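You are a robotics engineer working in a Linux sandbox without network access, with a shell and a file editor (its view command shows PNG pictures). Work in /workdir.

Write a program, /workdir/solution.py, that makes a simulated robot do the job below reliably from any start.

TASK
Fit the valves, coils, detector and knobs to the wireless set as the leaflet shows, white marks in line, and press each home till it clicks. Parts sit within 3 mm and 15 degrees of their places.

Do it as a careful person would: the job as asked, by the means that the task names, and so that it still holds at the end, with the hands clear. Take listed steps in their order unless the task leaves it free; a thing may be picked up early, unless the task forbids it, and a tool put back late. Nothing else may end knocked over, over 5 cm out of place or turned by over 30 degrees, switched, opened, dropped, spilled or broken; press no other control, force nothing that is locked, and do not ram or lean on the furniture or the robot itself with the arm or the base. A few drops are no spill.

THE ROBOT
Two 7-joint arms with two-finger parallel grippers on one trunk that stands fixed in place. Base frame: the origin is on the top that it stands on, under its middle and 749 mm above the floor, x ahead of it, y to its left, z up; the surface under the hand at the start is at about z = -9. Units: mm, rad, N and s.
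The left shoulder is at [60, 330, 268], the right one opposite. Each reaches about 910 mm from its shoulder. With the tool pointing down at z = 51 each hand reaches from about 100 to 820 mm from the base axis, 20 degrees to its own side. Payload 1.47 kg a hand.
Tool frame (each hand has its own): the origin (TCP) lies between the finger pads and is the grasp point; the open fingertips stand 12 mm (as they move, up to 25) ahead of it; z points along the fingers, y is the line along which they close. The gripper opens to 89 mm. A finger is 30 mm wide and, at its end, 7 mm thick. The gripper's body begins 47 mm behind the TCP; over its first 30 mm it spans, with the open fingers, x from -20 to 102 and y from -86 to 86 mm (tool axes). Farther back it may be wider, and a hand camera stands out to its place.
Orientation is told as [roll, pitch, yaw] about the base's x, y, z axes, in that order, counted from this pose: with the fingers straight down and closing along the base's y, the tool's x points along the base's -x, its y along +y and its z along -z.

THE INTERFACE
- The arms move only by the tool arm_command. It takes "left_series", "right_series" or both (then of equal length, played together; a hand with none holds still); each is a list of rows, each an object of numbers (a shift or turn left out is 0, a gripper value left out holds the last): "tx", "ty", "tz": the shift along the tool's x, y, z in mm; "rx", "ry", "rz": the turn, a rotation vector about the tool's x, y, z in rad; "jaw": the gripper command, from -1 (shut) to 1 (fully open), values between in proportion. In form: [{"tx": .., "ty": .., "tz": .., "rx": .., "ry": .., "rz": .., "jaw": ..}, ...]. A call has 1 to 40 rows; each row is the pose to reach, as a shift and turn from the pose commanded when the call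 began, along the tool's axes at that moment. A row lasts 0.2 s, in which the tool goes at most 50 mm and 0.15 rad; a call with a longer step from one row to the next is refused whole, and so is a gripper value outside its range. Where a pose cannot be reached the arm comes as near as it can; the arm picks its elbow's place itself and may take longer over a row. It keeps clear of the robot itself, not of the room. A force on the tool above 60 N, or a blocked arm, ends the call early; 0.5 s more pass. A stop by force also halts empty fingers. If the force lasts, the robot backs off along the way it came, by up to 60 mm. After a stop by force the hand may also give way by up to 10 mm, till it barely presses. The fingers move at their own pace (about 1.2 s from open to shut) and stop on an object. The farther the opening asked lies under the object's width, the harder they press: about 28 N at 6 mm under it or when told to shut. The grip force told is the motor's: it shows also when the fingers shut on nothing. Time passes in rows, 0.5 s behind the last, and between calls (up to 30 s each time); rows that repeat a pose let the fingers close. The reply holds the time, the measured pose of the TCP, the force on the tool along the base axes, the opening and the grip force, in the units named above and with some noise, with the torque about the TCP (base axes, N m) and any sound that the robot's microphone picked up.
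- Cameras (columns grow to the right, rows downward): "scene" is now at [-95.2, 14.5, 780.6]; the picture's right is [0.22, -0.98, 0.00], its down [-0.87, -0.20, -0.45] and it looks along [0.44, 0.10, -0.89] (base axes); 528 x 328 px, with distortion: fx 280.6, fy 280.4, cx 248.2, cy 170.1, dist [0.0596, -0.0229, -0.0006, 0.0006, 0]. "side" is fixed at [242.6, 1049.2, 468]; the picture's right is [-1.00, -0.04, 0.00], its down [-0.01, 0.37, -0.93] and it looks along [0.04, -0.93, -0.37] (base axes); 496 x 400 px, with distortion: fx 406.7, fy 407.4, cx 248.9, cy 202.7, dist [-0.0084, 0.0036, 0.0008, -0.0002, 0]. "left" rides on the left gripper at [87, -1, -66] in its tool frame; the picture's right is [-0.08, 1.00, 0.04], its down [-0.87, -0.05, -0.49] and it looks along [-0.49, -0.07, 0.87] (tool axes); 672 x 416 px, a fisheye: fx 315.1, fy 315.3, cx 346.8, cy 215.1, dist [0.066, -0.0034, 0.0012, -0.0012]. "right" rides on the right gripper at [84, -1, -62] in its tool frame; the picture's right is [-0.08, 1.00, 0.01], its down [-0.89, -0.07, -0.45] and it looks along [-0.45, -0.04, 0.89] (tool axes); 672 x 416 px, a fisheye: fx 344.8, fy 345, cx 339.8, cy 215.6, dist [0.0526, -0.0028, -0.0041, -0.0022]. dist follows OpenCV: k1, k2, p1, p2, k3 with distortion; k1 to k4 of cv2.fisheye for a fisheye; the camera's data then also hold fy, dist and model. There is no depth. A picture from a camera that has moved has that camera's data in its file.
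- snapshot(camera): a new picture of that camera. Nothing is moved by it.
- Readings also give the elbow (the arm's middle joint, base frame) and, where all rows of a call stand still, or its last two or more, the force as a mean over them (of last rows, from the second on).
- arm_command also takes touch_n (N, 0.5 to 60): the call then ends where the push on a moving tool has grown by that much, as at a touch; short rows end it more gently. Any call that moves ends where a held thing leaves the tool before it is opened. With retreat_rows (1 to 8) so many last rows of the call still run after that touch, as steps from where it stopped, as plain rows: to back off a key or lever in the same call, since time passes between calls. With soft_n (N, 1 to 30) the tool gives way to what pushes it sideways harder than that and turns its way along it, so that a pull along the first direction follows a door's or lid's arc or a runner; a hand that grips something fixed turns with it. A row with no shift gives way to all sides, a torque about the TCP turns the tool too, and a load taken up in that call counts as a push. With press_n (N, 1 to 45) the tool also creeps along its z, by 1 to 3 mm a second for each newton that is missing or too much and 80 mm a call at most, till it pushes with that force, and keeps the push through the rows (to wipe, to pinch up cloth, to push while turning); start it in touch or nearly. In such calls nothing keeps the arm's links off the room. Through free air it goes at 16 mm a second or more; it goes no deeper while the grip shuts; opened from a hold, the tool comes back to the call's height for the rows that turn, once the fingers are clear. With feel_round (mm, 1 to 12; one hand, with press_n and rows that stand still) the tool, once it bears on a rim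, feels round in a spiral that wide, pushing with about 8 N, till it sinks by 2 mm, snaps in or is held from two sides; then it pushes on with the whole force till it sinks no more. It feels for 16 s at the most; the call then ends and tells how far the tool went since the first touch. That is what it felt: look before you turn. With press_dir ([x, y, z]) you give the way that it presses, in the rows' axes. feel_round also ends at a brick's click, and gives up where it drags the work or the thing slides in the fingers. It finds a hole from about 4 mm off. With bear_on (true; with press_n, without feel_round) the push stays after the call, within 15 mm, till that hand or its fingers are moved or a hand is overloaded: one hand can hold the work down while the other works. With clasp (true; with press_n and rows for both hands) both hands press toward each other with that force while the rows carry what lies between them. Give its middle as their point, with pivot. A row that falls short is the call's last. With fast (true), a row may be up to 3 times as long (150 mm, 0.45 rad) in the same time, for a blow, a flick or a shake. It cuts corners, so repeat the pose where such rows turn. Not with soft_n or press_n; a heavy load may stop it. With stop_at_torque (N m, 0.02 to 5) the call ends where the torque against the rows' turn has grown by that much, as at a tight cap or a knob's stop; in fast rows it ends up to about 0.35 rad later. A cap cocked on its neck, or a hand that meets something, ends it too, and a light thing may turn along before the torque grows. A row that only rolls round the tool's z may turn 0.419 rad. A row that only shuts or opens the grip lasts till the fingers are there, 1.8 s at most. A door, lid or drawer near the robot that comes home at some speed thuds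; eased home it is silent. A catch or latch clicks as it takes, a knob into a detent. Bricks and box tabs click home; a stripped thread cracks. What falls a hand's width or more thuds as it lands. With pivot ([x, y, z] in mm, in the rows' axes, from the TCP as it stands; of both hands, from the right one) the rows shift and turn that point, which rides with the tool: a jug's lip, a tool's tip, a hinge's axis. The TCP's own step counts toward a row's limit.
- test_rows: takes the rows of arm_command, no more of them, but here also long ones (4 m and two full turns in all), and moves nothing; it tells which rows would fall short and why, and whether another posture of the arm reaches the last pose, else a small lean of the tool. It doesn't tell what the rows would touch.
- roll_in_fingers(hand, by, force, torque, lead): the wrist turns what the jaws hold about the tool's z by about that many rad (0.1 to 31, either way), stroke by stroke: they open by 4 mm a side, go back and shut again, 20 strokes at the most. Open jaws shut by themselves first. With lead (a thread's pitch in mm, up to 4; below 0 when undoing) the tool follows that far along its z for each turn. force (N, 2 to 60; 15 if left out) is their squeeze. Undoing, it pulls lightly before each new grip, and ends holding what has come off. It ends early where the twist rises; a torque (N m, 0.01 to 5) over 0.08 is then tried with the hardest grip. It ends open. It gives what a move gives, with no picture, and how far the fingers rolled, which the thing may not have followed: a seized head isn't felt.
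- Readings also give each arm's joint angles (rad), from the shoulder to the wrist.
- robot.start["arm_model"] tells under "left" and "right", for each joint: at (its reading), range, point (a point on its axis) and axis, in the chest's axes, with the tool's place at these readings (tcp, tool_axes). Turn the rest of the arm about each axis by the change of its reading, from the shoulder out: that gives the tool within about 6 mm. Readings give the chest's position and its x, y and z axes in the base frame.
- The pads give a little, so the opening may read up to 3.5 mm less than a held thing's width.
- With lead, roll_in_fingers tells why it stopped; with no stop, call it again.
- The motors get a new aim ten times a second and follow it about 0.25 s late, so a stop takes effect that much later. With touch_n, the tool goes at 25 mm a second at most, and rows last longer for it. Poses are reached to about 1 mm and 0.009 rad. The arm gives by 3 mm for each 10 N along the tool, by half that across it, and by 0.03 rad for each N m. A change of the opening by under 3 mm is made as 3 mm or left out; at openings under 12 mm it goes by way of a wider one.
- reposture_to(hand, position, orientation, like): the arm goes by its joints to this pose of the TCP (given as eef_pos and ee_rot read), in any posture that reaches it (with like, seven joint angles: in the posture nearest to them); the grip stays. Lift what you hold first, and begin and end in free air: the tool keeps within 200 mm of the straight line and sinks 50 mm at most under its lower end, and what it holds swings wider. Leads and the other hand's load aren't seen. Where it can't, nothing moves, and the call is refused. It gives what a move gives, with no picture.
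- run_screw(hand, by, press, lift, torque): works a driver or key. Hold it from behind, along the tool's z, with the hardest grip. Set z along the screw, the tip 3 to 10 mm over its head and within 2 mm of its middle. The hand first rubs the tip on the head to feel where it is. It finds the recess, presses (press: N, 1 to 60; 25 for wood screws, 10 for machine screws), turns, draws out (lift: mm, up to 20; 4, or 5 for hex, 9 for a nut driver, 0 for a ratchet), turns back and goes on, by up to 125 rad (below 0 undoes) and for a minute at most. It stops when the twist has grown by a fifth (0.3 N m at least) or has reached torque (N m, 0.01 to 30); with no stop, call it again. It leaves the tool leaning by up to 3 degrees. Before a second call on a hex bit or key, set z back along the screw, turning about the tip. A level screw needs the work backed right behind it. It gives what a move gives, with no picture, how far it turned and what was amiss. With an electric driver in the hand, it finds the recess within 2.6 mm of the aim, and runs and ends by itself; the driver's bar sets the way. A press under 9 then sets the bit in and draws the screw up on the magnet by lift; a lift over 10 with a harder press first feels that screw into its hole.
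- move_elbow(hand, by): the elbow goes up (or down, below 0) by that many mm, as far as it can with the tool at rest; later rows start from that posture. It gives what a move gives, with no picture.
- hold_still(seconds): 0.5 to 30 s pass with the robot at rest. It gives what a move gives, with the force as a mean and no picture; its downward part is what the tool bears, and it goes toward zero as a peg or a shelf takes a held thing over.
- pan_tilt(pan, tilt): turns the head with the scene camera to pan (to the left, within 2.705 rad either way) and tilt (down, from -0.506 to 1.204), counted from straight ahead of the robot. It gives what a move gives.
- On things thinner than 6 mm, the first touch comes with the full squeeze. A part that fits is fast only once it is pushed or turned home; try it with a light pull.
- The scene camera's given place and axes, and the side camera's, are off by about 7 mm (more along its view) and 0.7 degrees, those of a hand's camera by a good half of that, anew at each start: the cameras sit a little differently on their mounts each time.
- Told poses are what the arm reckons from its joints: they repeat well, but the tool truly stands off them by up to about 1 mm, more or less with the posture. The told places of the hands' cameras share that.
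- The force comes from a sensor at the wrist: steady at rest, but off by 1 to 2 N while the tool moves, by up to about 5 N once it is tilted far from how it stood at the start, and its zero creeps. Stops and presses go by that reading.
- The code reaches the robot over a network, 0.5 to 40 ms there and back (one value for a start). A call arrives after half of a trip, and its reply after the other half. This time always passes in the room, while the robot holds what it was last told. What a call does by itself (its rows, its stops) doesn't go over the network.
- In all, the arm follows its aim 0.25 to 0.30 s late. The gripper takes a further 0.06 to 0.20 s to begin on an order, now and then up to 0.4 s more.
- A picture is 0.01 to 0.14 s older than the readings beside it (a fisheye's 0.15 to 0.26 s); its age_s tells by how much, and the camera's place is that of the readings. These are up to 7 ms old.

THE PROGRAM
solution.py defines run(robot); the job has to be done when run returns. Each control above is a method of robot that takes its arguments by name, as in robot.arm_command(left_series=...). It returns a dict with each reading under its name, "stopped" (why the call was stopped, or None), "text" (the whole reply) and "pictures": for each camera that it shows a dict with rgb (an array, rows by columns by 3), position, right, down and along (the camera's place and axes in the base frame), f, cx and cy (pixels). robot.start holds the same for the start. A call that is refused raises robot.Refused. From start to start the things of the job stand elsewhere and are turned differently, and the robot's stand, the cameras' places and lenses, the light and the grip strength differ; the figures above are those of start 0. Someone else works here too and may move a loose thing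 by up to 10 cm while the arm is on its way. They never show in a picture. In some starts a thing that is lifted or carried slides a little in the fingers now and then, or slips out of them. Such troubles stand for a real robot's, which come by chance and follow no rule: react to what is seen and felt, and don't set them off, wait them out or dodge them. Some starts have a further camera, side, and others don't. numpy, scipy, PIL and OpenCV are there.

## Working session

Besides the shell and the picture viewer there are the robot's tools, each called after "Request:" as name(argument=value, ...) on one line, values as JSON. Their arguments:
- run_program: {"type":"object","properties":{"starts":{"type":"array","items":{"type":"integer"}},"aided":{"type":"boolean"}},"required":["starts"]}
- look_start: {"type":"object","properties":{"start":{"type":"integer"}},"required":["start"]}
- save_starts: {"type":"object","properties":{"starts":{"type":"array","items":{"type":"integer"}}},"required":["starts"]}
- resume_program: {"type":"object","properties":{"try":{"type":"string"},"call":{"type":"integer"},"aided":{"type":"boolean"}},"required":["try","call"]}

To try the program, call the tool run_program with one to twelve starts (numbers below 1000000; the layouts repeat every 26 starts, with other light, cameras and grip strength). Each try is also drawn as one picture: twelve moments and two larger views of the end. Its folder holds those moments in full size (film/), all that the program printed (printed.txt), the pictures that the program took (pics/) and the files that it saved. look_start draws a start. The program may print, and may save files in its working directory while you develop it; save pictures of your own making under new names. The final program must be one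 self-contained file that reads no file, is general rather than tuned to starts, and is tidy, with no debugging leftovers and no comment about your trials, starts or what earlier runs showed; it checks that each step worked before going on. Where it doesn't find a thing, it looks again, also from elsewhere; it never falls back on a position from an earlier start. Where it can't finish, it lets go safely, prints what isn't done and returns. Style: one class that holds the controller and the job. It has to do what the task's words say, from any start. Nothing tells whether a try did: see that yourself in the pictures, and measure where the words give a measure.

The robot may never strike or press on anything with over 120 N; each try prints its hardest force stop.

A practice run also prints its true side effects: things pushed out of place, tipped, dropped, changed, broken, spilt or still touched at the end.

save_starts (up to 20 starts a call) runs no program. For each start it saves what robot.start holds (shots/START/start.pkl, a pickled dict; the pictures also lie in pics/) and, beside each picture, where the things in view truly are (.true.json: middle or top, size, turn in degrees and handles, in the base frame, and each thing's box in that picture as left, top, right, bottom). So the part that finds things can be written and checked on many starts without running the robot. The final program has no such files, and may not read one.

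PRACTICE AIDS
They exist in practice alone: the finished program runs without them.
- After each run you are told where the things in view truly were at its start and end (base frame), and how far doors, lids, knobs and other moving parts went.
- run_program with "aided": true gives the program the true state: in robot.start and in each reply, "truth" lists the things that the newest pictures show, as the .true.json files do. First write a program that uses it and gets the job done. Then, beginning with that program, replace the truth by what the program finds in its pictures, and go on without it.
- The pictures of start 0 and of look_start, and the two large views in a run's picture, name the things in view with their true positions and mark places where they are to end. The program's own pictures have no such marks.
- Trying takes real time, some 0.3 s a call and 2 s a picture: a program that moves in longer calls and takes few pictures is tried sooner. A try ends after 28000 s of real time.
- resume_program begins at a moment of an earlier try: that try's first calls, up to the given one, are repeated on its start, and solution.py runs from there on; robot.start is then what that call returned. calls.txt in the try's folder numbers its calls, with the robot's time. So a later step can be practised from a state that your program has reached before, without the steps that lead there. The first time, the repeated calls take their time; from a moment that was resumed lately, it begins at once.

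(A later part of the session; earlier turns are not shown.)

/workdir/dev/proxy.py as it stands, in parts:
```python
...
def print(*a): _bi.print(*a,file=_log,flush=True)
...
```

Request:
run_program(starts=[513,514,515,516,517,518,519,520])

```text
start 513: the program ran to its end; ended at 1298 s after 846 calls; force stops 0; side effects: none; picture: runs/042_start513/film.png
truly, at the start (base frame, mm): wireless set middle [223.0, -38.0, 35.0], turned -104.0 degrees; green valve middle [454.0, -68.0, 12.0], turned -17.0 degrees; red valve middle [425.0, -263.0, 17.0], turned 31.0 degrees; blue valve middle [175.0, -399.0, 13.0], turned 95.0 degrees; yellow valve middle [557.0, -214.0, 12.0], turned -45.0 degrees; orange coil middle [421.0, 198.0, 5.0], turned -16.0 degrees; purple coil middle [416.0, 52.0, 5.0], turned -111.0 degrees; crystal detector middle [83.0, 221.0, 5.0], turned -5.0 degrees; tuning knob middle [410.0, 335.0, 8.0], turned -176.0 degrees; small knob middle [148.0, 304.0, 8.0], turned 72.0 degrees; tuning knob middle [304.0, 348.0, 8.0], turned 72.0 degrees; coil block middle [309.0, 235.0, 6.0], turned -53.0 degrees; valve block middle [348.0, -316.0, 2.0], turned -76.0 degrees; leaflet middle [597.0, 59.0, 130.0], turned -81.0 degrees
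truly, at the end (base frame, mm): wireless set middle [223.0, -38.0, 35.0], turned -104.0 degrees; green valve middle [247.0, -109.0, 98.0], turned -104.0 degrees; red valve middle [275.0, 3.0, 98.0], turned -103.0 degrees; blue valve middle [234.0, -165.0, 98.0], turned -104.0 degrees; yellow valve middle [261.0, -53.0, 98.0], turned -104.0 degrees; orange coil middle [290.0, 66.0, 99.0], turned -104.0 degrees; purple coil middle [218.0, 83.0, 93.0], turned -104.0 degrees; crystal detector middle [203.0, 21.0, 81.0], turned -104.0 degrees; tuning knob middle [186.0, -42.0, 71.0], turned -105.0 degrees; small knob middle [173.0, -95.0, 71.0], turned 63.0 degrees; tuning knob middle [160.0, -147.0, 71.0], turned -103.0 degrees

start 514: the program ran to its end; ended at 1222 s after 765 calls; force stops 0; side effects: none; picture: runs/042_start514/film.png
truly, at the start (base frame, mm): wireless set middle [384.0, -34.0, 37.0], turned 99.0 degrees; green valve middle [265.0, -417.0, 12.0], turned -142.0 degrees; red valve middle [463.0, -440.0, 12.0], turned 40.0 degrees; blue valve middle [124.0, -149.0, 12.0], turned 94.0 degrees; yellow valve middle [170.0, -218.0, 12.0], turned 104.0 degrees; orange coil middle [279.0, 430.0, 4.0], turned -152.0 degrees; purple coil middle [86.0, 103.0, 4.0], turned 136.0 degrees; crystal detector middle [282.0, 321.0, 5.0], turned -2.0 degrees; tuning knob middle [186.0, 417.0, 8.0], turned -150.0 degrees; small knob middle [425.0, 272.0, 8.0], turned -18.0 degrees; tuning knob middle [377.0, 348.0, 8.0], turned 171.0 degrees; coil block middle [292.0, 231.0, 6.0], turned -83.0 degrees; leaflet middle [612.0, 17.0, 119.0], turned -85.0 degrees; valve block middle [380.0, -318.0, 2.0], turned -100.0 degrees
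truly, at the end (base frame, mm): wireless set middle [384.0, -34.0, 37.0], turned 99.0 degrees; green valve middle [331.0, 25.0, 104.0], turned 99.0 degrees; red valve middle [351.0, -96.0, 104.0], turned 98.0 degrees; blue valve middle [321.0, 87.0, 105.0], turned 100.0 degrees; yellow valve middle [340.0, -35.0, 104.0], turned 99.0 degrees; orange coil middle [361.0, -164.0, 105.0], turned -81.0 degrees; purple coil middle [439.0, -151.0, 99.0], turned 99.0 degrees; crystal detector middle [428.0, -83.0, 86.0], turned -81.0 degrees; tuning knob middle [400.0, 100.0, 75.0], turned 98.0 degrees; small knob middle [410.0, 43.0, 75.0], turned -13.0 degrees; tuning knob middle [419.0, -14.0, 75.0], turned 100.0 degrees

start 515: the program ran to its end; ended at 1397 s after 837 calls; force stops 0; side effects: none; picture: runs/042_start515/film.png
truly, at the start (base frame, mm): wireless set middle [201.0, -62.0, 43.0], turned -87.0 degrees; green valve middle [373.0, -162.0, 16.0], turned -11.0 degrees; red valve middle [394.0, -26.0, 16.0], turned 134.0 degrees; blue valve middle [472.0, -272.0, 16.0], turned -31.0 degrees; yellow valve middle [230.0, -479.0, 16.0], turned 68.0 degrees; orange coil middle [372.0, 304.0, 8.0], turned 82.0 degrees; purple coil middle [97.0, 212.0, 8.0], turned -139.0 degrees; crystal detector middle [422.0, 173.0, 8.0], turned 124.0 degrees; tuning knob middle [202.0, 313.0, 11.0], turned 105.0 degrees; small knob middle [341.0, 122.0, 11.0], turned 150.0 degrees; tuning knob middle [261.0, 441.0, 11.0], turned -120.0 degrees; coil block middle [283.0, 209.0, 41.0], turned 97.0 degrees; leaflet middle [612.0, -60.0, 123.0], turned -87.0 degrees; valve block middle [324.0, -335.0, 5.0], turned -82.0 degrees
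truly, at the end (base frame, mm): wireless set middle [201.0, -62.0, 43.0], turned -87.0 degrees; green valve middle [251.0, -132.0, 114.0], turned -87.0 degrees; red valve middle [244.0, 0.0, 114.0], turned -88.0 degrees; blue valve middle [254.0, -198.0, 114.0], turned -86.0 degrees; yellow valve middle [247.0, -66.0, 114.0], turned -88.0 degrees; orange coil middle [241.0, 73.0, 115.0], turned 93.0 degrees; purple coil middle [156.0, 69.0, 109.0], turned -87.0 degrees; crystal detector middle [160.0, -4.0, 95.0], turned -87.0 degrees; tuning knob middle [161.0, -79.0, 84.0], turned -91.0 degrees; small knob middle [164.0, -140.0, 84.0], turned 153.0 degrees; tuning knob middle [167.0, -202.0, 84.0], turned -86.0 degrees

start 516: the program ran to its end; ended at 1305 s after 797 calls; force stops 1, the hardest at 60 N; side effects: none; picture: runs/042_start516/film.png
truly, at the start (base frame, mm): wireless set middle [276.0, -97.0, 38.0], turned -94.0 degrees; green valve middle [431.0, -399.0, 12.0], turned -37.0 degrees; red valve middle [439.0, -271.0, 12.0], turned -58.0 degrees; blue valve middle [42.0, -433.0, 12.0], turned 121.0 degrees; yellow valve middle [274.0, -520.0, 12.0], turned -46.0 degrees; orange coil middle [480.0, 268.0, 3.0], turned -99.0 degrees; purple coil middle [113.0, -123.0, 3.0], turned -90.0 degrees; crystal detector middle [424.0, 365.0, 4.0], turned 107.0 degrees; tuning knob middle [102.0, 114.0, 7.0], turned 140.0 degrees; small knob middle [349.0, 293.0, 7.0], turned 100.0 degrees; tuning knob middle [180.0, 211.0, 7.0], turned 177.0 degrees; valve block middle [284.0, -391.0, 0.0], turned -93.0 degrees; leaflet middle [612.0, -68.0, 136.0], turned -95.0 degrees; coil block middle [325.0, 153.0, 5.0], turned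 -93.0 degrees
truly, at the end (base frame, mm): wireless set middle [276.0, -96.0, 38.0], turned -94.0 degrees; green valve middle [317.0, -172.0, 110.0], turned -95.0 degrees; red valve middle [326.0, -40.0, 110.0], turned -95.0 degrees; blue valve middle [313.0, -238.0, 110.0], turned -93.0 degrees; yellow valve middle [322.0, -106.0, 110.0], turned -94.0 degrees; orange coil middle [331.0, 33.0, 110.0], turned -94.0 degrees; purple coil middle [246.0, 39.0, 104.0], turned -94.0 degrees; crystal detector middle [241.0, -34.0, 91.0], turned 86.0 degrees; tuning knob middle [226.0, -232.0, 79.0], turned -95.0 degrees; small knob middle [230.0, -170.0, 79.0], turned 97.0 degrees; tuning knob middle [234.0, -109.0, 79.0], turned -93.0 degrees

start 517: the program ran to its end; ended at 1290 s after 814 calls; force stops 0; side effects: none; picture: runs/042_start517/film.png
truly, at the start (base frame, mm): 
truly, at the end (base frame, mm): wireless set middle [324.0, -45.0, 35.0], turned -91.0 degrees; green valve middle [366.0, -112.0, 100.0], turned -91.0 degrees; red valve middle [368.0, 9.0, 100.0], turned -90.0 degrees; blue valve middle [365.0, -171.0, 100.0], turned -92.0 degrees; yellow valve middle [367.0, -51.0, 100.0], turned -91.0 degrees; orange coil middle [369.0, 76.0, 101.0], turned -91.0 degrees; purple coil middle [291.0, 77.0, 95.0], turned -91.0 degrees; crystal detector middle [290.0, 10.0, 83.0], turned -91.0 degrees; tuning knob middle [287.0, -58.0, 72.0], turned -92.0 degrees; small knob middle [287.0, -114.0, 72.0], turned -133.0 degrees; tuning knob middle [286.0, -171.0, 72.0], turned -90.0 degrees

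start 518: the program ran to its end; ended at 1216 s after 793 calls; force stops 0; side effects: none; picture: runs/042_start518/film.png
truly, at the start (base frame, mm): wireless set middle [231.0, -51.0, 38.0], turned 78.0 degrees; green valve middle [384.0, -237.0, 14.0], turned -82.0 degrees; red valve middle [397.0, -150.0, 14.0], turned -64.0 degrees; blue valve middle [331.0, -335.0, 14.0], turned -48.0 degrees; yellow valve middle [339.0, -488.0, 14.0], turned -155.0 degrees; orange coil middle [214.0, 436.0, 7.0], turned -26.0 degrees; purple coil middle [397.0, -38.0, 7.0], turned 140.0 degrees; crystal detector middle [464.0, 99.0, 7.0], turned -177.0 degrees; tuning knob middle [428.0, 340.0, 10.0], turned 10.0 degrees; small knob middle [65.0, 236.0, 10.0], turned 44.0 degrees; tuning knob middle [282.0, 364.0, 10.0], turned -49.0 degrees; coil block middle [351.0, 192.0, 8.0], turned -102.0 degrees; leaflet middle [603.0, -83.0, 130.0], turned -101.0 degrees; valve block middle [203.0, -347.0, 4.0], turned 89.0 degrees
truly, at the end (base frame, mm): wireless set middle [231.0, -51.0, 38.0], turned 78.0 degrees; green valve middle [204.0, 22.0, 103.0], turned 78.0 degrees; red valve middle [179.0, -95.0, 103.0], turned 78.0 degrees; blue valve middle [216.0, 80.0, 103.0], turned 77.0 degrees; yellow valve middle [191.0, -36.0, 103.0], turned 78.0 degrees; orange coil middle [164.0, -160.0, 104.0], turned -102.0 degrees; purple coil middle [240.0, -176.0, 98.0], turned -102.0 degrees; crystal detector middle [254.0, -111.0, 86.0], turned 78.0 degrees; tuning knob middle [270.0, -45.0, 75.0], turned 79.0 degrees; small knob middle [281.0, 10.0, 75.0], turned 49.0 degrees; tuning knob middle [293.0, 64.0, 75.0], turned 77.0 degrees

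start 519: the program ran to its end; ended at 1285 s after 857 calls; force stops 0; side effects: none; picture: runs/042_start519/film.png
truly, at the start (base frame, mm): wireless set middle [349.0, 70.0, 40.0], turned 90.0 degrees; green valve middle [163.0, -193.0, 15.0], turned -135.0 degrees; red valve middle [430.0, -378.0, 14.0], turned 180.0 degrees; blue valve middle [127.0, -61.0, 15.0], turned -130.0 degrees; yellow valve middle [235.0, -358.0, 15.0], turned 69.0 degrees; orange coil middle [508.0, 365.0, 6.0], turned 125.0 degrees; purple coil middle [194.0, 120.0, 6.0], turned 88.0 degrees; crystal detector middle [200.0, 295.0, 6.0], turned -152.0 degrees; tuning knob middle [386.0, 526.0, 10.0], turned -71.0 degrees; small knob middle [473.0, 189.0, 10.0], turned 22.0 degrees; tuning knob middle [368.0, 436.0, 10.0], turned -92.0 degrees; coil block middle [361.0, 320.0, 39.0], turned -91.0 degrees; leaflet middle [610.0, -1.0, 127.0], turned -89.0 degrees; valve block middle [327.0, -224.0, 3.0], turned -91.0 degrees
truly, at the end (base frame, mm): wireless set middle [349.0, 70.0, 40.0], turned 90.0 degrees; green valve middle [304.0, 141.0, 110.0], turned 91.0 degrees; red valve middle [304.0, 12.0, 110.0], turned 90.0 degrees; blue valve middle [304.0, 205.0, 110.0], turned 90.0 degrees; yellow valve middle [304.0, 76.0, 110.0], turned 91.0 degrees; orange coil middle [304.0, -59.0, 110.0], turned 91.0 degrees; purple coil middle [387.0, -59.0, 104.0], turned 90.0 degrees; crystal detector middle [387.0, 12.0, 91.0], turned 90.0 degrees; tuning knob middle [389.0, 85.0, 80.0], turned 90.0 degrees; small knob middle [389.0, 145.0, 80.0], turned 20.0 degrees; tuning knob middle [388.0, 205.0, 80.0], turned 90.0 degrees

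start 520: the program ran to its end; ended at 1131 s after 775 calls; force stops 0; side effects: none; picture: runs/042_start520/film.png
truly, at the start (base frame, mm): wireless set middle [314.0, 73.0, 33.0], turned -101.0 degrees; green valve middle [153.0, 78.0, 8.0], turned 48.0 degrees; red valve middle [89.0, -190.0, 8.0], turned 82.0 degrees; blue valve middle [144.0, -65.0, 8.0], turned -45.0 degrees; yellow valve middle [447.0, -46.0, 8.0], turned -55.0 degrees; orange coil middle [398.0, 390.0, 0.0], turned -49.0 degrees; purple coil middle [223.0, 426.0, 0.0], turned -3.0 degrees; crystal detector middle [611.0, 448.0, 0.0], turned 75.0 degrees; tuning knob middle [603.0, 256.0, 3.0], turned -5.0 degrees; small knob middle [149.0, 255.0, 3.0], turned 75.0 degrees; tuning knob middle [509.0, 388.0, 3.0], turned 139.0 degrees; leaflet middle [607.0, 16.0, 114.0], turned -102.0 degrees; coil block middle [387.0, 308.0, 1.0], turned -105.0 degrees; valve block middle [277.0, -207.0, -3.0], turned -104.0 degrees
truly, at the end (base frame, mm): wireless set middle [314.0, 73.0, 33.0], turned -101.0 degrees; green valve middle [345.0, -3.0, 101.0], turned -101.0 degrees; red valve middle [368.0, 120.0, 101.0], turned -100.0 degrees; blue valve middle [334.0, -65.0, 101.0], turned -100.0 degrees; yellow valve middle [357.0, 59.0, 101.0], turned -100.0 degrees; orange coil middle [381.0, 189.0, 102.0], turned -100.0 degrees; purple coil middle [301.0, 204.0, 96.0], turned -100.0 degrees; crystal detector middle [289.0, 135.0, 83.0], turned -100.0 degrees; tuning knob middle [252.0, -50.0, 72.0], turned -101.0 degrees; small knob middle [263.0, 8.0, 72.0], turned 61.0 degrees; tuning knob middle [274.0, 66.0, 72.0], turned -101.0 degrees
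```

Request:
run_program(starts=[521,522,523,524,525,526,527,528])

```text
start 521: the program ran to its end; ended at 1172 s after 751 calls; force stops 0; side effects: none; picture: runs/043_start521/film.png
truly, at the start (base frame, mm): wireless set middle [314.0, 96.0, 39.0], turned -80.0 degrees; green valve middle [554.0, -212.0, 13.0], turned 116.0 degrees; red valve middle [399.0, -318.0, 13.0], turned 145.0 degrees; blue valve middle [283.0, -249.0, 20.0], turned -146.0 degrees; yellow valve middle [213.0, -147.0, 13.0], turned -131.0 degrees; orange coil middle [399.0, 382.0, 5.0], turned -43.0 degrees; purple coil middle [475.0, 446.0, 5.0], turned -162.0 degrees; crystal detector middle [254.0, 486.0, 5.0], turned 84.0 degrees; tuning knob middle [58.0, 202.0, 8.0], turned -75.0 degrees; small knob middle [90.0, 475.0, 8.0], turned 89.0 degrees; tuning knob middle [323.0, 491.0, 8.0], turned -157.0 degrees; leaflet middle [574.0, 144.0, 127.0], turned -85.0 degrees; coil block middle [266.0, 355.0, 6.0], turned -77.0 degrees; valve block middle [358.0, -190.0, 2.0], turned -81.0 degrees
truly, at the end (base frame, mm): wireless set middle [315.0, 96.0, 39.0], turned -80.0 degrees; green valve middle [371.0, 36.0, 107.0], turned -80.0 degrees; red valve middle [349.0, 161.0, 107.0], turned -79.0 degrees; blue valve middle [382.0, -26.0, 107.0], turned -80.0 degrees; yellow valve middle [360.0, 98.0, 107.0], turned -80.0 degrees; orange coil middle [336.0, 230.0, 108.0], turned -79.0 degrees; purple coil middle [255.0, 215.0, 102.0], turned -79.0 degrees; crystal detector middle [268.0, 146.0, 89.0], turned -79.0 degrees; tuning knob middle [279.0, 75.0, 78.0], turned -79.0 degrees; small knob middle [290.0, 17.0, 78.0], turned 6.0 degrees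; tuning knob middle [300.0, -41.0, 78.0], turned -80.0 degrees

start 522: the program ran to its end; ended at 1073 s after 755 calls; force stops 0; side effects: none; picture: runs/043_start522/film.png
truly, at the start (base frame, mm): wireless set middle [296.0, 174.0, 37.0], turned -80.0 degrees; green valve middle [458.0, 135.0, 14.0], turned -75.0 degrees; red valve middle [111.0, -61.0, 14.0], turned 164.0 degrees; blue valve middle [182.0, -192.0, 14.0], turned 159.0 degrees; yellow valve middle [511.0, -145.0, 14.0], turned 19.0 degrees; orange coil middle [400.0, 385.0, 6.0], turned -158.0 degrees; purple coil middle [435.0, 560.0, 6.0], turned 111.0 degrees; crystal detector middle [207.0, 601.0, 6.0], turned -169.0 degrees; tuning knob middle [94.0, 494.0, 9.0], turned -108.0 degrees; small knob middle [151.0, 194.0, 9.0], turned -4.0 degrees; tuning knob middle [281.0, 514.0, 9.0], turned 51.0 degrees; leaflet middle [581.0, 243.0, 137.0], turned -78.0 degrees; valve block middle [358.0, -139.0, 3.0], turned -65.0 degrees
truly, at the end (base frame, mm): wireless set middle [296.0, 174.0, 37.0], turned -80.0 degrees; green valve middle [348.0, 117.0, 102.0], turned -80.0 degrees; red valve middle [328.0, 234.0, 101.0], turned -79.0 degrees; blue valve middle [359.0, 59.0, 101.0], turned -80.0 degrees; yellow valve middle [338.0, 175.0, 101.0], turned -79.0 degrees; orange coil middle [317.0, 299.0, 102.0], turned -80.0 degrees; purple coil middle [241.0, 285.0, 96.0], turned -80.0 degrees; crystal detector middle [253.0, 220.0, 85.0], turned -80.0 degrees; tuning knob middle [282.0, 45.0, 74.0], turned -80.0 degrees; small knob middle [272.0, 100.0, 74.0], turned 4.0 degrees; tuning knob middle [263.0, 154.0, 74.0], turned -77.0 degrees

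start 523: the program ran to its end; ended at 1280 s after 840 calls; force stops 0; side effects: none; picture: runs/043_start523/film.png
truly, at the start (base frame, mm): wireless set middle [296.0, -15.0, 39.0], turned -80.0 degrees; green valve middle [546.0, -218.0, 16.0], turned -87.0 degrees; red valve middle [230.0, -337.0, 16.0], turned 146.0 degrees; blue valve middle [432.0, -442.0, 16.0], turned -126.0 degrees; yellow valve middle [497.0, -287.0, 16.0], turned 94.0 degrees; orange coil middle [420.0, 205.0, 8.0], turned 161.0 degrees; purple coil middle [423.0, 415.0, 8.0], turned -87.0 degrees; crystal detector middle [426.0, 59.0, 8.0], turned 78.0 degrees; tuning knob middle [62.0, 84.0, 11.0], turned 99.0 degrees; small knob middle [341.0, 334.0, 11.0], turned -127.0 degrees; tuning knob middle [226.0, 351.0, 11.0], turned 177.0 degrees; coil block middle [294.0, 235.0, 38.0], turned 98.0 degrees; leaflet middle [617.0, 54.0, 127.0], turned -77.0 degrees; valve block middle [359.0, -309.0, 6.0], turned -76.0 degrees
truly, at the end (base frame, mm): wireless set middle [297.0, -15.0, 39.0], turned -81.0 degrees; green valve middle [348.0, -72.0, 103.0], turned -83.0 degrees; red valve middle [329.0, 44.0, 103.0], turned -79.0 degrees; blue valve middle [357.0, -130.0, 103.0], turned -80.0 degrees; yellow valve middle [339.0, -14.0, 103.0], turned -80.0 degrees; orange coil middle [319.0, 108.0, 104.0], turned -81.0 degrees; purple coil middle [244.0, 96.0, 98.0], turned -81.0 degrees; crystal detector middle [255.0, 31.0, 86.0], turned 99.0 degrees; tuning knob middle [282.0, -143.0, 76.0], turned -80.0 degrees; small knob middle [273.0, -89.0, 76.0], turned 153.0 degrees; tuning knob middle [264.0, -34.0, 76.0], turned -81.0 degrees

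start 524: the program ran to its end; ended at 1246 s after 793 calls; force stops 0; side effects: none; picture: runs/043_start524/film.png
truly, at the start (base frame, mm): wireless set middle [297.0, 206.0, 41.0], turned -80.0 degrees; green valve middle [147.0, -33.0, 16.0], turned 0.0 degrees; red valve middle [237.0, -38.0, 16.0], turned 132.0 degrees; blue valve middle [126.0, 65.0, 16.0], turned -139.0 degrees; yellow valve middle [206.0, -166.0, 16.0], turned -129.0 degrees; orange coil middle [80.0, 538.0, 8.0], turned -172.0 degrees; purple coil middle [186.0, 562.0, 9.0], turned -3.0 degrees; crystal detector middle [442.0, 253.0, 9.0], turned -35.0 degrees; tuning knob middle [253.0, 552.0, 12.0], turned -79.0 degrees; small knob middle [444.0, 442.0, 12.0], turned 161.0 degrees; tuning knob middle [437.0, 625.0, 12.0], turned 30.0 degrees; leaflet middle [621.0, 240.0, 124.0], turned -78.0 degrees; valve block middle [342.0, -91.0, 6.0], turned 101.0 degrees
truly, at the end (base frame, mm): wireless set middle [297.0, 206.0, 41.0], turned -80.0 degrees; green valve middle [352.0, 148.0, 107.0], turned -78.0 degrees; red valve middle [330.0, 269.0, 108.0], turned -81.0 degrees; blue valve middle [363.0, 88.0, 108.0], turned -80.0 degrees; yellow valve middle [341.0, 208.0, 107.0], turned -78.0 degrees; orange coil middle [318.0, 336.0, 108.0], turned -79.0 degrees; purple coil middle [240.0, 322.0, 102.0], turned -79.0 degrees; crystal detector middle [252.0, 255.0, 90.0], turned -80.0 degrees; tuning knob middle [284.0, 73.0, 79.0], turned -80.0 degrees; small knob middle [273.0, 130.0, 79.0], turned 85.0 degrees; tuning knob middle [263.0, 186.0, 79.0], turned -80.0 degrees

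start 525: the program ran to its end; ended at 1105 s after 752 calls; force stops 0; side effects: none; picture: runs/043_start525/film.png
truly, at the start (base frame, mm): wireless set middle [247.0, 51.0, 42.0], turned 78.0 degrees; green valve middle [452.0, -123.0, 15.0], turned 71.0 degrees; red valve middle [147.0, -252.0, 15.0], turned 116.0 degrees; blue valve middle [439.0, -377.0, 15.0], turned 129.0 degrees; yellow valve middle [460.0, -250.0, 15.0], turned -96.0 degrees; orange coil middle [387.0, 440.0, 7.0], turned 51.0 degrees; purple coil middle [660.0, 396.0, 7.0], turned 162.0 degrees; crystal detector middle [454.0, -6.0, 7.0], turned -171.0 degrees; tuning knob middle [467.0, 160.0, 10.0], turned -98.0 degrees; small knob middle [192.0, 294.0, 10.0], turned -4.0 degrees; tuning knob middle [562.0, 346.0, 10.0], turned 91.0 degrees; leaflet middle [651.0, -52.0, 135.0], turned -96.0 degrees; valve block middle [312.0, -250.0, 4.0], turned -103.0 degrees; coil block middle [406.0, 300.0, 8.0], turned -101.0 degrees
truly, at the end (base frame, mm): wireless set middle [247.0, 51.0, 42.0], turned 78.0 degrees; green valve middle [216.0, 133.0, 114.0], turned 78.0 degrees; red valve middle [189.0, 2.0, 114.0], turned 77.0 degrees; blue valve middle [229.0, 198.0, 114.0], turned 76.0 degrees; yellow valve middle [203.0, 67.0, 114.0], turned 79.0 degrees; orange coil middle [173.0, -71.0, 115.0], turned -102.0 degrees; purple coil middle [258.0, -88.0, 109.0], turned -102.0 degrees; crystal detector middle [273.0, -16.0, 95.0], turned -102.0 degrees; tuning knob middle [290.0, 58.0, 83.0], turned 80.0 degrees; small knob middle [303.0, 119.0, 83.0], turned -14.0 degrees; tuning knob middle [316.0, 180.0, 83.0], turned 77.0 degrees

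start 526: the program ran to its end; ended at 1270 s after 780 calls; force stops 0; side effects: none; picture: runs/043_start526/film.png
truly, at the start (base frame, mm): wireless set middle [231.0, -103.0, 34.0], turned 94.0 degrees; green valve middle [441.0, -17.0, 8.0], turned 102.0 degrees; red valve middle [467.0, -271.0, 8.0], turned -63.0 degrees; blue valve middle [478.0, -376.0, 8.0], turned 155.0 degrees; yellow valve middle [449.0, -150.0, 8.0], turned 97.0 degrees; orange coil middle [256.0, 367.0, -1.0], turned -148.0 degrees; purple coil middle [129.0, 236.0, 0.0], turned -65.0 degrees; crystal detector middle [224.0, 183.0, 0.0], turned -114.0 degrees; tuning knob middle [553.0, 312.0, 3.0], turned 122.0 degrees; small knob middle [192.0, 134.0, 3.0], turned 157.0 degrees; tuning knob middle [375.0, 281.0, 3.0], turned 51.0 degrees; coil block middle [346.0, 161.0, 1.0], turned -91.0 degrees; leaflet middle [644.0, 6.0, 116.0], turned -95.0 degrees; valve block middle [357.0, -388.0, -3.0], turned -86.0 degrees
truly, at the end (base frame, mm): wireless set middle [231.0, -103.0, 34.0], turned 94.0 degrees; green valve middle [181.0, -34.0, 105.0], turned 94.0 degrees; red valve middle [190.0, -165.0, 105.0], turned 94.0 degrees; blue valve middle [176.0, 31.0, 106.0], turned 94.0 degrees; yellow valve middle [185.0, -100.0, 105.0], turned 94.0 degrees; orange coil middle [193.0, -238.0, 106.0], turned -87.0 degrees; purple coil middle [278.0, -233.0, 100.0], turned -87.0 degrees; crystal detector middle [273.0, -160.0, 86.0], turned 94.0 degrees; tuning knob middle [263.0, 37.0, 75.0], turned 94.0 degrees; small knob middle [267.0, -25.0, 75.0], turned 158.0 degrees; tuning knob middle [270.0, -86.0, 75.0], turned 95.0 degrees

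start 527: the program ran to its end; ended at 1248 s after 786 calls; force stops 0; side effects: none; picture: runs/043_start527/film.png
truly, at the start (base frame, mm): wireless set middle [365.0, 90.0, 33.0], turned -98.0 degrees; green valve middle [411.0, -199.0, 10.0], turned 123.0 degrees; red valve middle [100.0, -114.0, 10.0], turned -68.0 degrees; blue valve middle [160.0, -7.0, 10.0], turned -37.0 degrees; yellow valve middle [231.0, -295.0, 10.0], turned -67.0 degrees; orange coil middle [294.0, 478.0, 2.0], turned 62.0 degrees; purple coil middle [651.0, 455.0, 2.0], turned 167.0 degrees; crystal detector middle [164.0, 172.0, 2.0], turned -47.0 degrees; tuning knob middle [519.0, 423.0, 5.0], turned 3.0 degrees; small knob middle [591.0, 280.0, 5.0], turned -52.0 degrees; tuning knob middle [418.0, 472.0, 5.0], turned 29.0 degrees; leaflet middle [659.0, -18.0, 130.0], turned -109.0 degrees; coil block middle [434.0, 336.0, 3.0], turned -103.0 degrees; valve block middle [294.0, -190.0, 0.0], turned -104.0 degrees
truly, at the end (base frame, mm): wireless set middle [365.0, 90.0, 33.0], turned -98.0 degrees; green valve middle [396.0, 20.0, 96.0], turned -97.0 degrees; red valve middle [413.0, 136.0, 96.0], turned -98.0 degrees; blue valve middle [387.0, -37.0, 96.0], turned -98.0 degrees; yellow valve middle [404.0, 78.0, 96.0], turned -98.0 degrees; orange coil middle [423.0, 200.0, 97.0], turned -98.0 degrees; purple coil middle [348.0, 211.0, 91.0], turned -99.0 degrees; crystal detector middle [339.0, 147.0, 79.0], turned -98.0 degrees; tuning knob middle [327.0, 82.0, 69.0], turned -97.0 degrees; small knob middle [320.0, 28.0, 69.0], turned -150.0 degrees; tuning knob middle [312.0, -26.0, 69.0], turned -101.0 degrees

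start 528: the program ran to its end; ended at 1021 s after 681 calls; force stops 0; side effects: none; picture: runs/043_start528/film.png
truly, at the start (base frame, mm): wireless set middle [280.0, 203.0, 39.0], turned 87.0 degrees; green valve middle [268.0, -205.0, 13.0], turned -106.0 degrees; red valve middle [404.0, -41.0, 13.0], turned 8.0 degrees; blue valve middle [261.0, -116.0, 46.0], turned -108.0 degrees; yellow valve middle [88.0, -4.0, 13.0], turned -174.0 degrees; orange coil middle [186.0, 607.0, 4.0], turned 101.0 degrees; purple coil middle [139.0, 487.0, 4.0], turned 87.0 degrees; crystal detector middle [332.0, 570.0, 5.0], turned -91.0 degrees; tuning knob middle [402.0, 678.0, 8.0], turned 66.0 degrees; small knob middle [430.0, 349.0, 8.0], turned -23.0 degrees; tuning knob middle [410.0, 542.0, 8.0], turned 80.0 degrees; leaflet middle [581.0, 170.0, 131.0], turned -93.0 degrees; valve block middle [305.0, -88.0, 1.0], turned -100.0 degrees
truly, at the end (base frame, mm): wireless set middle [280.0, 203.0, 39.0], turned 87.0 degrees; green valve middle [238.0, 277.0, 109.0], turned 87.0 degrees; red valve middle [231.0, 147.0, 109.0], turned 86.0 degrees; blue valve middle [241.0, 342.0, 109.0], turned 87.0 degrees; yellow valve middle [234.0, 212.0, 109.0], turned 87.0 degrees; orange coil middle [227.0, 74.0, 110.0], turned -93.0 degrees; purple coil middle [311.0, 70.0, 104.0], turned -93.0 degrees; crystal detector middle [315.0, 142.0, 91.0], turned -93.0 degrees; tuning knob middle [321.0, 216.0, 79.0], turned 87.0 degrees; small knob middle [324.0, 277.0, 79.0], turned -28.0 degrees; tuning knob middle [327.0, 338.0, 79.0], turned 88.0 degrees
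```

```bash
cd /workdir; md5sum solution.py bak/final5.py runs/04[123]_*/solution.py | cut -c1-32 | sort | uniq -c; cat runs/04[123]_*/printed.txt | wc -c; grep -nE "DEV|open\(|pickle|truth|TODO" solution.py
cat > /tmp/m.py <<'E'
import numpy as np
# set | green red blue yellow | orange purple detector | knob small knob   (x y z turn)
D="""503 311 131 38 -92 350 67 101 -91 354 182 101 -91 348 9 101 -90 352 125 101 -93 356 247 102 -92 281 249 96 -92 279 185 84 88 272 11 74 -93 273 65 74 -5 275 119 74 -92
504 518 -201 37 -134 501 -285 108 -135 592 -190 108 -134 456 -331 108 -134 547 -237 108 -133 643 -138 109 46 582 -80 102 46 532 -132 89 46 394 -271 78 -134 436 -227 78 -33 479 -183 78 -134
505 528 36 37 -107 549 -37 100 -106 582 75 101 -106 532 -93 100 -105 566 19 100 -106 601 136 101 73 529 158 96 73 511 96 84 73 490 34 74 -107 474 -19 74 171 458 -71 74 -107
506 267 -113 34 -96 302 -181 97 -96 313 -64 97 -95 295 -238 98 -94 307 -123 97 -95 319 1 98 -96 244 8 92 -96 238 -57 81 -96 230 -122 70 -96 224 -177 70 123 219 -231 70 -96
507 321 -77 38 -105 346 -156 107 -106 380 -32 107 -105 330 -219 107 -106 364 -94 107 -104 398 37 108 -104 318 59 102 75 300 -11 89 75 279 -81 78 -104 264 -139 78 -14 248 -197 78 -105
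508 307 75 39 79 277 151 107 79 254 27 107 80 288 213 107 78 265 89 107 79 240 -42 108 -101 319 -57 102 79 332 12 89 -101 370 197 78 82 359 140 78 111 348 82 78 79
509 331 19 40 -84 382 -43 107 -83 369 80 106 -85 389 -104 106 -83 375 18 106 -83 361 148 107 -83 282 139 101 -83 290 71 89 97 295 1 78 -84 302 -56 78 63 308 -113 78 -84
510 318 98 33 -95 355 27 100 -95 367 150 100 -95 350 -35 100 -96 360 88 100 -95 373 218 101 -95 294 225 95 -95 287 157 82 -95 268 -27 72 -95 274 30 72 139 279 88 72 -95
511 332 -179 40 -51 413 -206 111 -52 331 -104 111 -52 454 -257 111 -53 372 -155 111 -52 286 -47 112 128 219 -100 106 -51 265 -157 92 -51 387 -312 81 -51 348 -264 81 10 310 -216 81 -52
512 307 5 40 79 276 82 108 78 252 -42 108 78 289 143 108 78 265 19 108 78 239 -111 109 79 319 -126 103 -101 332 -58 90 79 370 127 79 80 359 70 79 -38 348 12 79 81
513 223 -38 35 -104 247 -109 98 -104 275 3 98 -103 234 -165 98 -104 261 -53 98 -104 290 66 99 -104 218 83 93 -104 203 21 81 -104 186 -42 71 -105 173 -95 71 63 160 -147 71 -103
514 384 -34 37 99 331 25 104 99 351 -96 104 98 321 87 105 100 340 -35 104 99 361 -164 105 -81 439 -151 99 99 428 -83 86 -81 400 100 75 98 410 43 75 -13 419 -14 75 100
515 201 -62 43 -87 251 -132 114 -87 244 0 114 -88 254 -198 114 -86 247 -66 114 -88 241 73 115 93 156 69 109 -87 160 -4 95 -87 161 -79 84 -91 164 -140 84 153 167 -202 84 -86
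516 276 -96 38 -94 317 -172 110 -95 326 -40 110 -95 313 -238 110 -93 322 -106 110 -94 331 33 110 -94 246 39 104 -94 241 -34 91 86 226 -232 79 -95 230 -170 79 97 234 -109 79 -93
517 324 -45 35 -91 366 -112 100 -91 368 9 100 -90 365 -171 100 -92 367 -51 100 -91 369 76 101 -91 291 77 95 -91 290 10 83 -91 287 -58 72 -92 287 -114 72 -133 286 -171 72 -90
518 231 -51 38 78 204 22 103 78 179 -95 103 78 216 80 103 77 191 -36 103 78 164 -160 104 -102 240 -176 98 -102 254 -111 86 78 270 -45 75 79 281 10 75 49 293 64 75 77
519 349 70 40 90 304 141 110 91 304 12 110 90 304 205 110 90 304 76 110 91 304 -59 110 91 387 -59 104 90 387 12 91 90 389 85 80 90 389 145 80 20 388 205 80 90
520 314 73 33 -101 345 -3 101 -101 368 120 101 -100 334 -65 101 -100 357 59 101 -100 381 189 102 -100 301 204 96 -100 289 135 83 -100 252 -50 72 -101 263 8 72 61 274 66 72 -101
521 315 96 39 -80 371 36 107 -80 349 161 107 -79 382 -26 107 -80 360 98 107 -80 336 230 108 -79 255 215 102 -79 268 146 89 -79 279 75 78 -79 290 17 78 6 300 -41 78 -80
522 296 174 37 -80 348 117 102 -80 328 234 101 -79 359 59 101 -80 338 175 101 -79 317 299 102 -80 241 285 96 -80 253 220 85 -80 282 45 74 -80 272 100 74 4 263 154 74 -77
523 297 -15 39 -81 348 -72 103 -83 329 44 103 -79 357 -130 103 -80 339 -14 103 -80 319 108 104 -81 244 96 98 -81 255 31 86 99 282 -143 76 -80 273 -89 76 153 264 -34 76 -81
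524 297 206 41 -80 352 148 107 -78 330 269 108 -81 363 88 108 -80 341 208 107 -78 318 336 108 -79 240 322 102 -79 252 255 90 -80 284 73 79 -80 273 130 79 85 263 186 79 -80
525 247 51 42 78 216 133 114 78 189 2 114 77 229 198 114 76 203 67 114 79 173 -71 115 -102 258 -88 109 -102 273 -16 95 -102 290 58 83 80 303 119 83 -14 316 180 83 77
526 231 -103 34 94 181 -34 105 94 190 -165 105 94 176 31 106 94 185 -100 105 94 193 -238 106 -87 278 -233 100 -87 273 -160 86 94 263 37 75 94 267 -25 75 158 270 -86 75 95
527 365 90 33 -98 396 20 96 -97 413 136 96 -98 387 -37 96 -98 404 78 96 -98 423 200 97 -98 348 211 91 -99 339 147 79 -98 327 82 69 -97 320 28 69 -150 312 -26 69 -101
528 280 203 39 87 238 277 109 87 231 147 109 86 241 342 109 87 234 212 109 87 227 74 110 -93 311 70 104 -93 315 142 91 -93 321 216 79 87 324 277 79 -28 327 338 79 88"""
N=np.array([68+44j,-56+44j,130+44j,6+44j,-125+44j,-125-36j,-56-36j,14-38j,72-38j,130-38j]); H=[];S=[];E=[];A=[]
for l in D.splitlines():
    v=np.array(l.split(),float); s,P=v[1:5],v[5:].reshape(10,4)
    q=((P[:,0]-s[0])+1j*(P[:,1]-s[1]))*np.exp(-1j*np.radians(s[3]))
    if q[7].real>q[9].real: q[[7,9]]=q[[9,7]]
    k=(q*N.conj()).sum()/(abs(N)**2).sum(); a=(P[:,3]-s[3]+180)%360-180; a[4:7]=(a[4:7]+90)%180-90; a[8]=0
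    E.append(abs(q-k*N).max()); A.append(abs(a).max()); H.append((P[:,2]-s[2])/abs(k))
H=np.array(H); print(len(E),'worst xy',round(max(E),1),'worst angle',max(A),'height spread',np.ptp(H,axis=0).round(1),'heights',np.median(H,0).round(1))
E
python3 /tmp/m.py; ls
```

```text
     28 0ab57f8ef3029431eb52b71d42730faf
0
26 worst xy 1.7 worst angle 4.0 height spread [1.6 1.7 2.1 1.3 1.4 1.4 1.4 1.4 1.4 1.4] heights [67.1 67.1 67.1 67.1 68.  62.1 49.3 38.5 38.5 38.5]
bak
dev
pics
runs
shots
solution.py
src
start0
v
```

View /workdir/runs/042_start516/film.png

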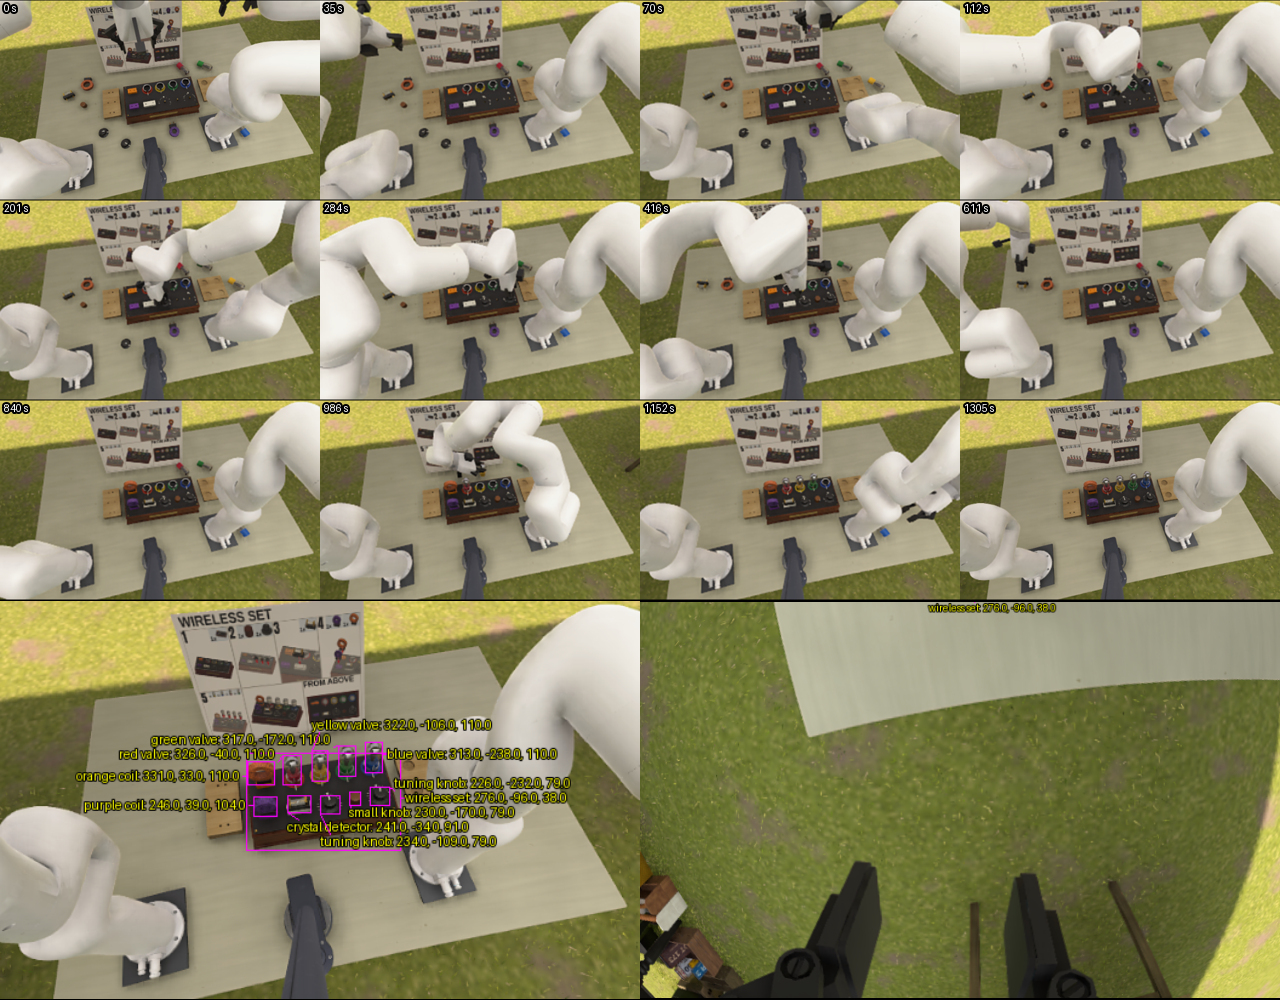

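```bash
cd /workdir && md5sum solution.py bak/final5.py && ls -d runs/04[1-3]* | wc -l && md5sum runs/04[1-3]*/solution.py 2>/dev/null | awk '{print $1}' | sort | uniq -c; python3 -m py_compile solution.py && echo compiled; wc -l solution.py; grep -nE "open\(|pickle|truth|DEV|imwrite|np\.load|np\.save" solution.py; grep -nE "^class |^def " solution.py; for d in runs/04[1-3]*; do printf "%s %s\n" "$d" "$(wc -c < $d/printed.txt 2>/dev/null)"; done
```

```text
0ab57f8ef3029431eb52b71d42730faf  solution.py
0ab57f8ef3029431eb52b71d42730faf  bak/final5.py
26
     26 0ab57f8ef3029431eb52b71d42730faf
compiled
2054 solution.py
27:def norm(v):
31:def unit(v):
35:def shift(v):
43:def turn(vector, about=(0, 0, 0)):
51:def frame(y, z, origin):
60:def inverse(pose):
64:def apply(pose, points):
72:def rotation_of(pose):
76:def apart(a, b, at=(0, 0, 0)):
81:def circle(count):
85:def heading(angle):
89:def grid(*axes):
93:def box(middle, size, bevel=0.0):
99:def lathe(profile, at=(0, 0, 0), axis=2, sides=32):
105:def faces_of(points):
110:def roll_pitch_yaw(pose):
116:def distance_to(faces, points):
121:def hidden_by(faces, eye, points):
149:def solid(material, points, edged=True, hides=True):
155:def mark(material, points):
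159:def scaled(model, scale):
164:def set_model():
183:def pins(half_span):
188:def tuning_knob_model():
195:def small_knob_model():
199:def detector_model():
205:def coil_model(colour, radius):
213:def valve_model(colour):
221:def resting(hull, tilt, turns, height=0.0, axis=X):
229:def make_thing(name, model, scale, rests, edgewise=(), **more):
239:def stands(thing):
243:def times_missed(part, place):
248:def make_blocks(scale):
255:def grips_for(model, width, waist, sides, leans, bites, twists=(0,)):
271:def squaring(grips):
277:def fingertip_poses(opening):
285:def probes():
291:def varied(grips, cost, count=10):
298:def make_parts(scale):
342:def camera_pose(picture):
346:def make_view(picture, hand, tool, opening, mount):
355:def project(view, points):
364:def rays_through(view, pixels):
370:def in_frame(view, pixels, border=4):
375:def sample(image, pixels):
381:def tone(rgb):
386:def finger_shapes(opening):
394:def uncovered(view, obstacles, margin):
405:def plan_view(views, low, high, height, pitch, obstacles=()):
421:def fused(layers, worth):
429:def even_out(views):
447:def table_top(plan):
456:def on_floor(plan):
466:def floor_plan(views, low, high, floor, pitch, covers=(), above=15):
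484:def template(model, pose, pitch, way, ground):
504:def matches(plan, model, poses):
524:def outline(view, model, pose, obstacles, shortest):
552:def edges(view, model, pose, reach, obstacles=()):
582:def twist_rows(found, pivot, axes):
587:def robust_step(rows, gaps, clear, reach, spread, so_far):
596:def fit(views, model, pose, spread, reaches, obstacles=(), axes=np.eye(3), least=0):
613:def settle(views, model, pose, obstacles):
618:def settle_askew(views, part, pose, floor, obstacles):
631:def pose_in_hand(view, part, grip):
652:def calibrate(views, mounts, deck, scale, reaches):
678:def has_colour(views, piece, pose):
687:def mark_angle(views, part, pose, scale):
710:def shows_hole(view, pose):
717:def shared_features(views):
735:def leaflet_shape(features, table):
757:def make_arm(start, hand):
774:def posture_key(poses):
778:def forward(arm, postures):
793:def solve_arm(arm, poses, seeds, steps=8, relax=0):
818:def stock_seeds(arm, poses, count):
827:def tip_ahead(opening):
832:def hand_balls(opening, closing_to, camera):
854:def link_balls(places, axes):
864:def obstacle(name, points):
869:def capsule(a, b, radius):
874:def trunk_obstacles(arms, pan, berth=0):
890:def plates(arms):
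895:def slimmed(thing, middles, radii):
901:def crowding(middles, radii, comfort, obstacles, margin):
925:class WirelessSetJob:
2053:def run(robot):
runs/041_start503 0
runs/041_start504 0
runs/041_start505 0
runs/041_start506 0
runs/041_start507 0
runs/041_start508 0
runs/041_start509 0
runs/041_start510 0
runs/041_start511 0
runs/041_start512 0
runs/042_start513 0
runs/042_start514 0
runs/042_start515 0
runs/042_start516 0
runs/042_start517 0
runs/042_start518 0
runs/042_start519 0
runs/042_start520 0
runs/043_start521 0
runs/043_start522 0
runs/043_start523 0
runs/043_start524 0
runs/043_start525 0
runs/043_start526 0
runs/043_start527 0
runs/043_start528 0
```

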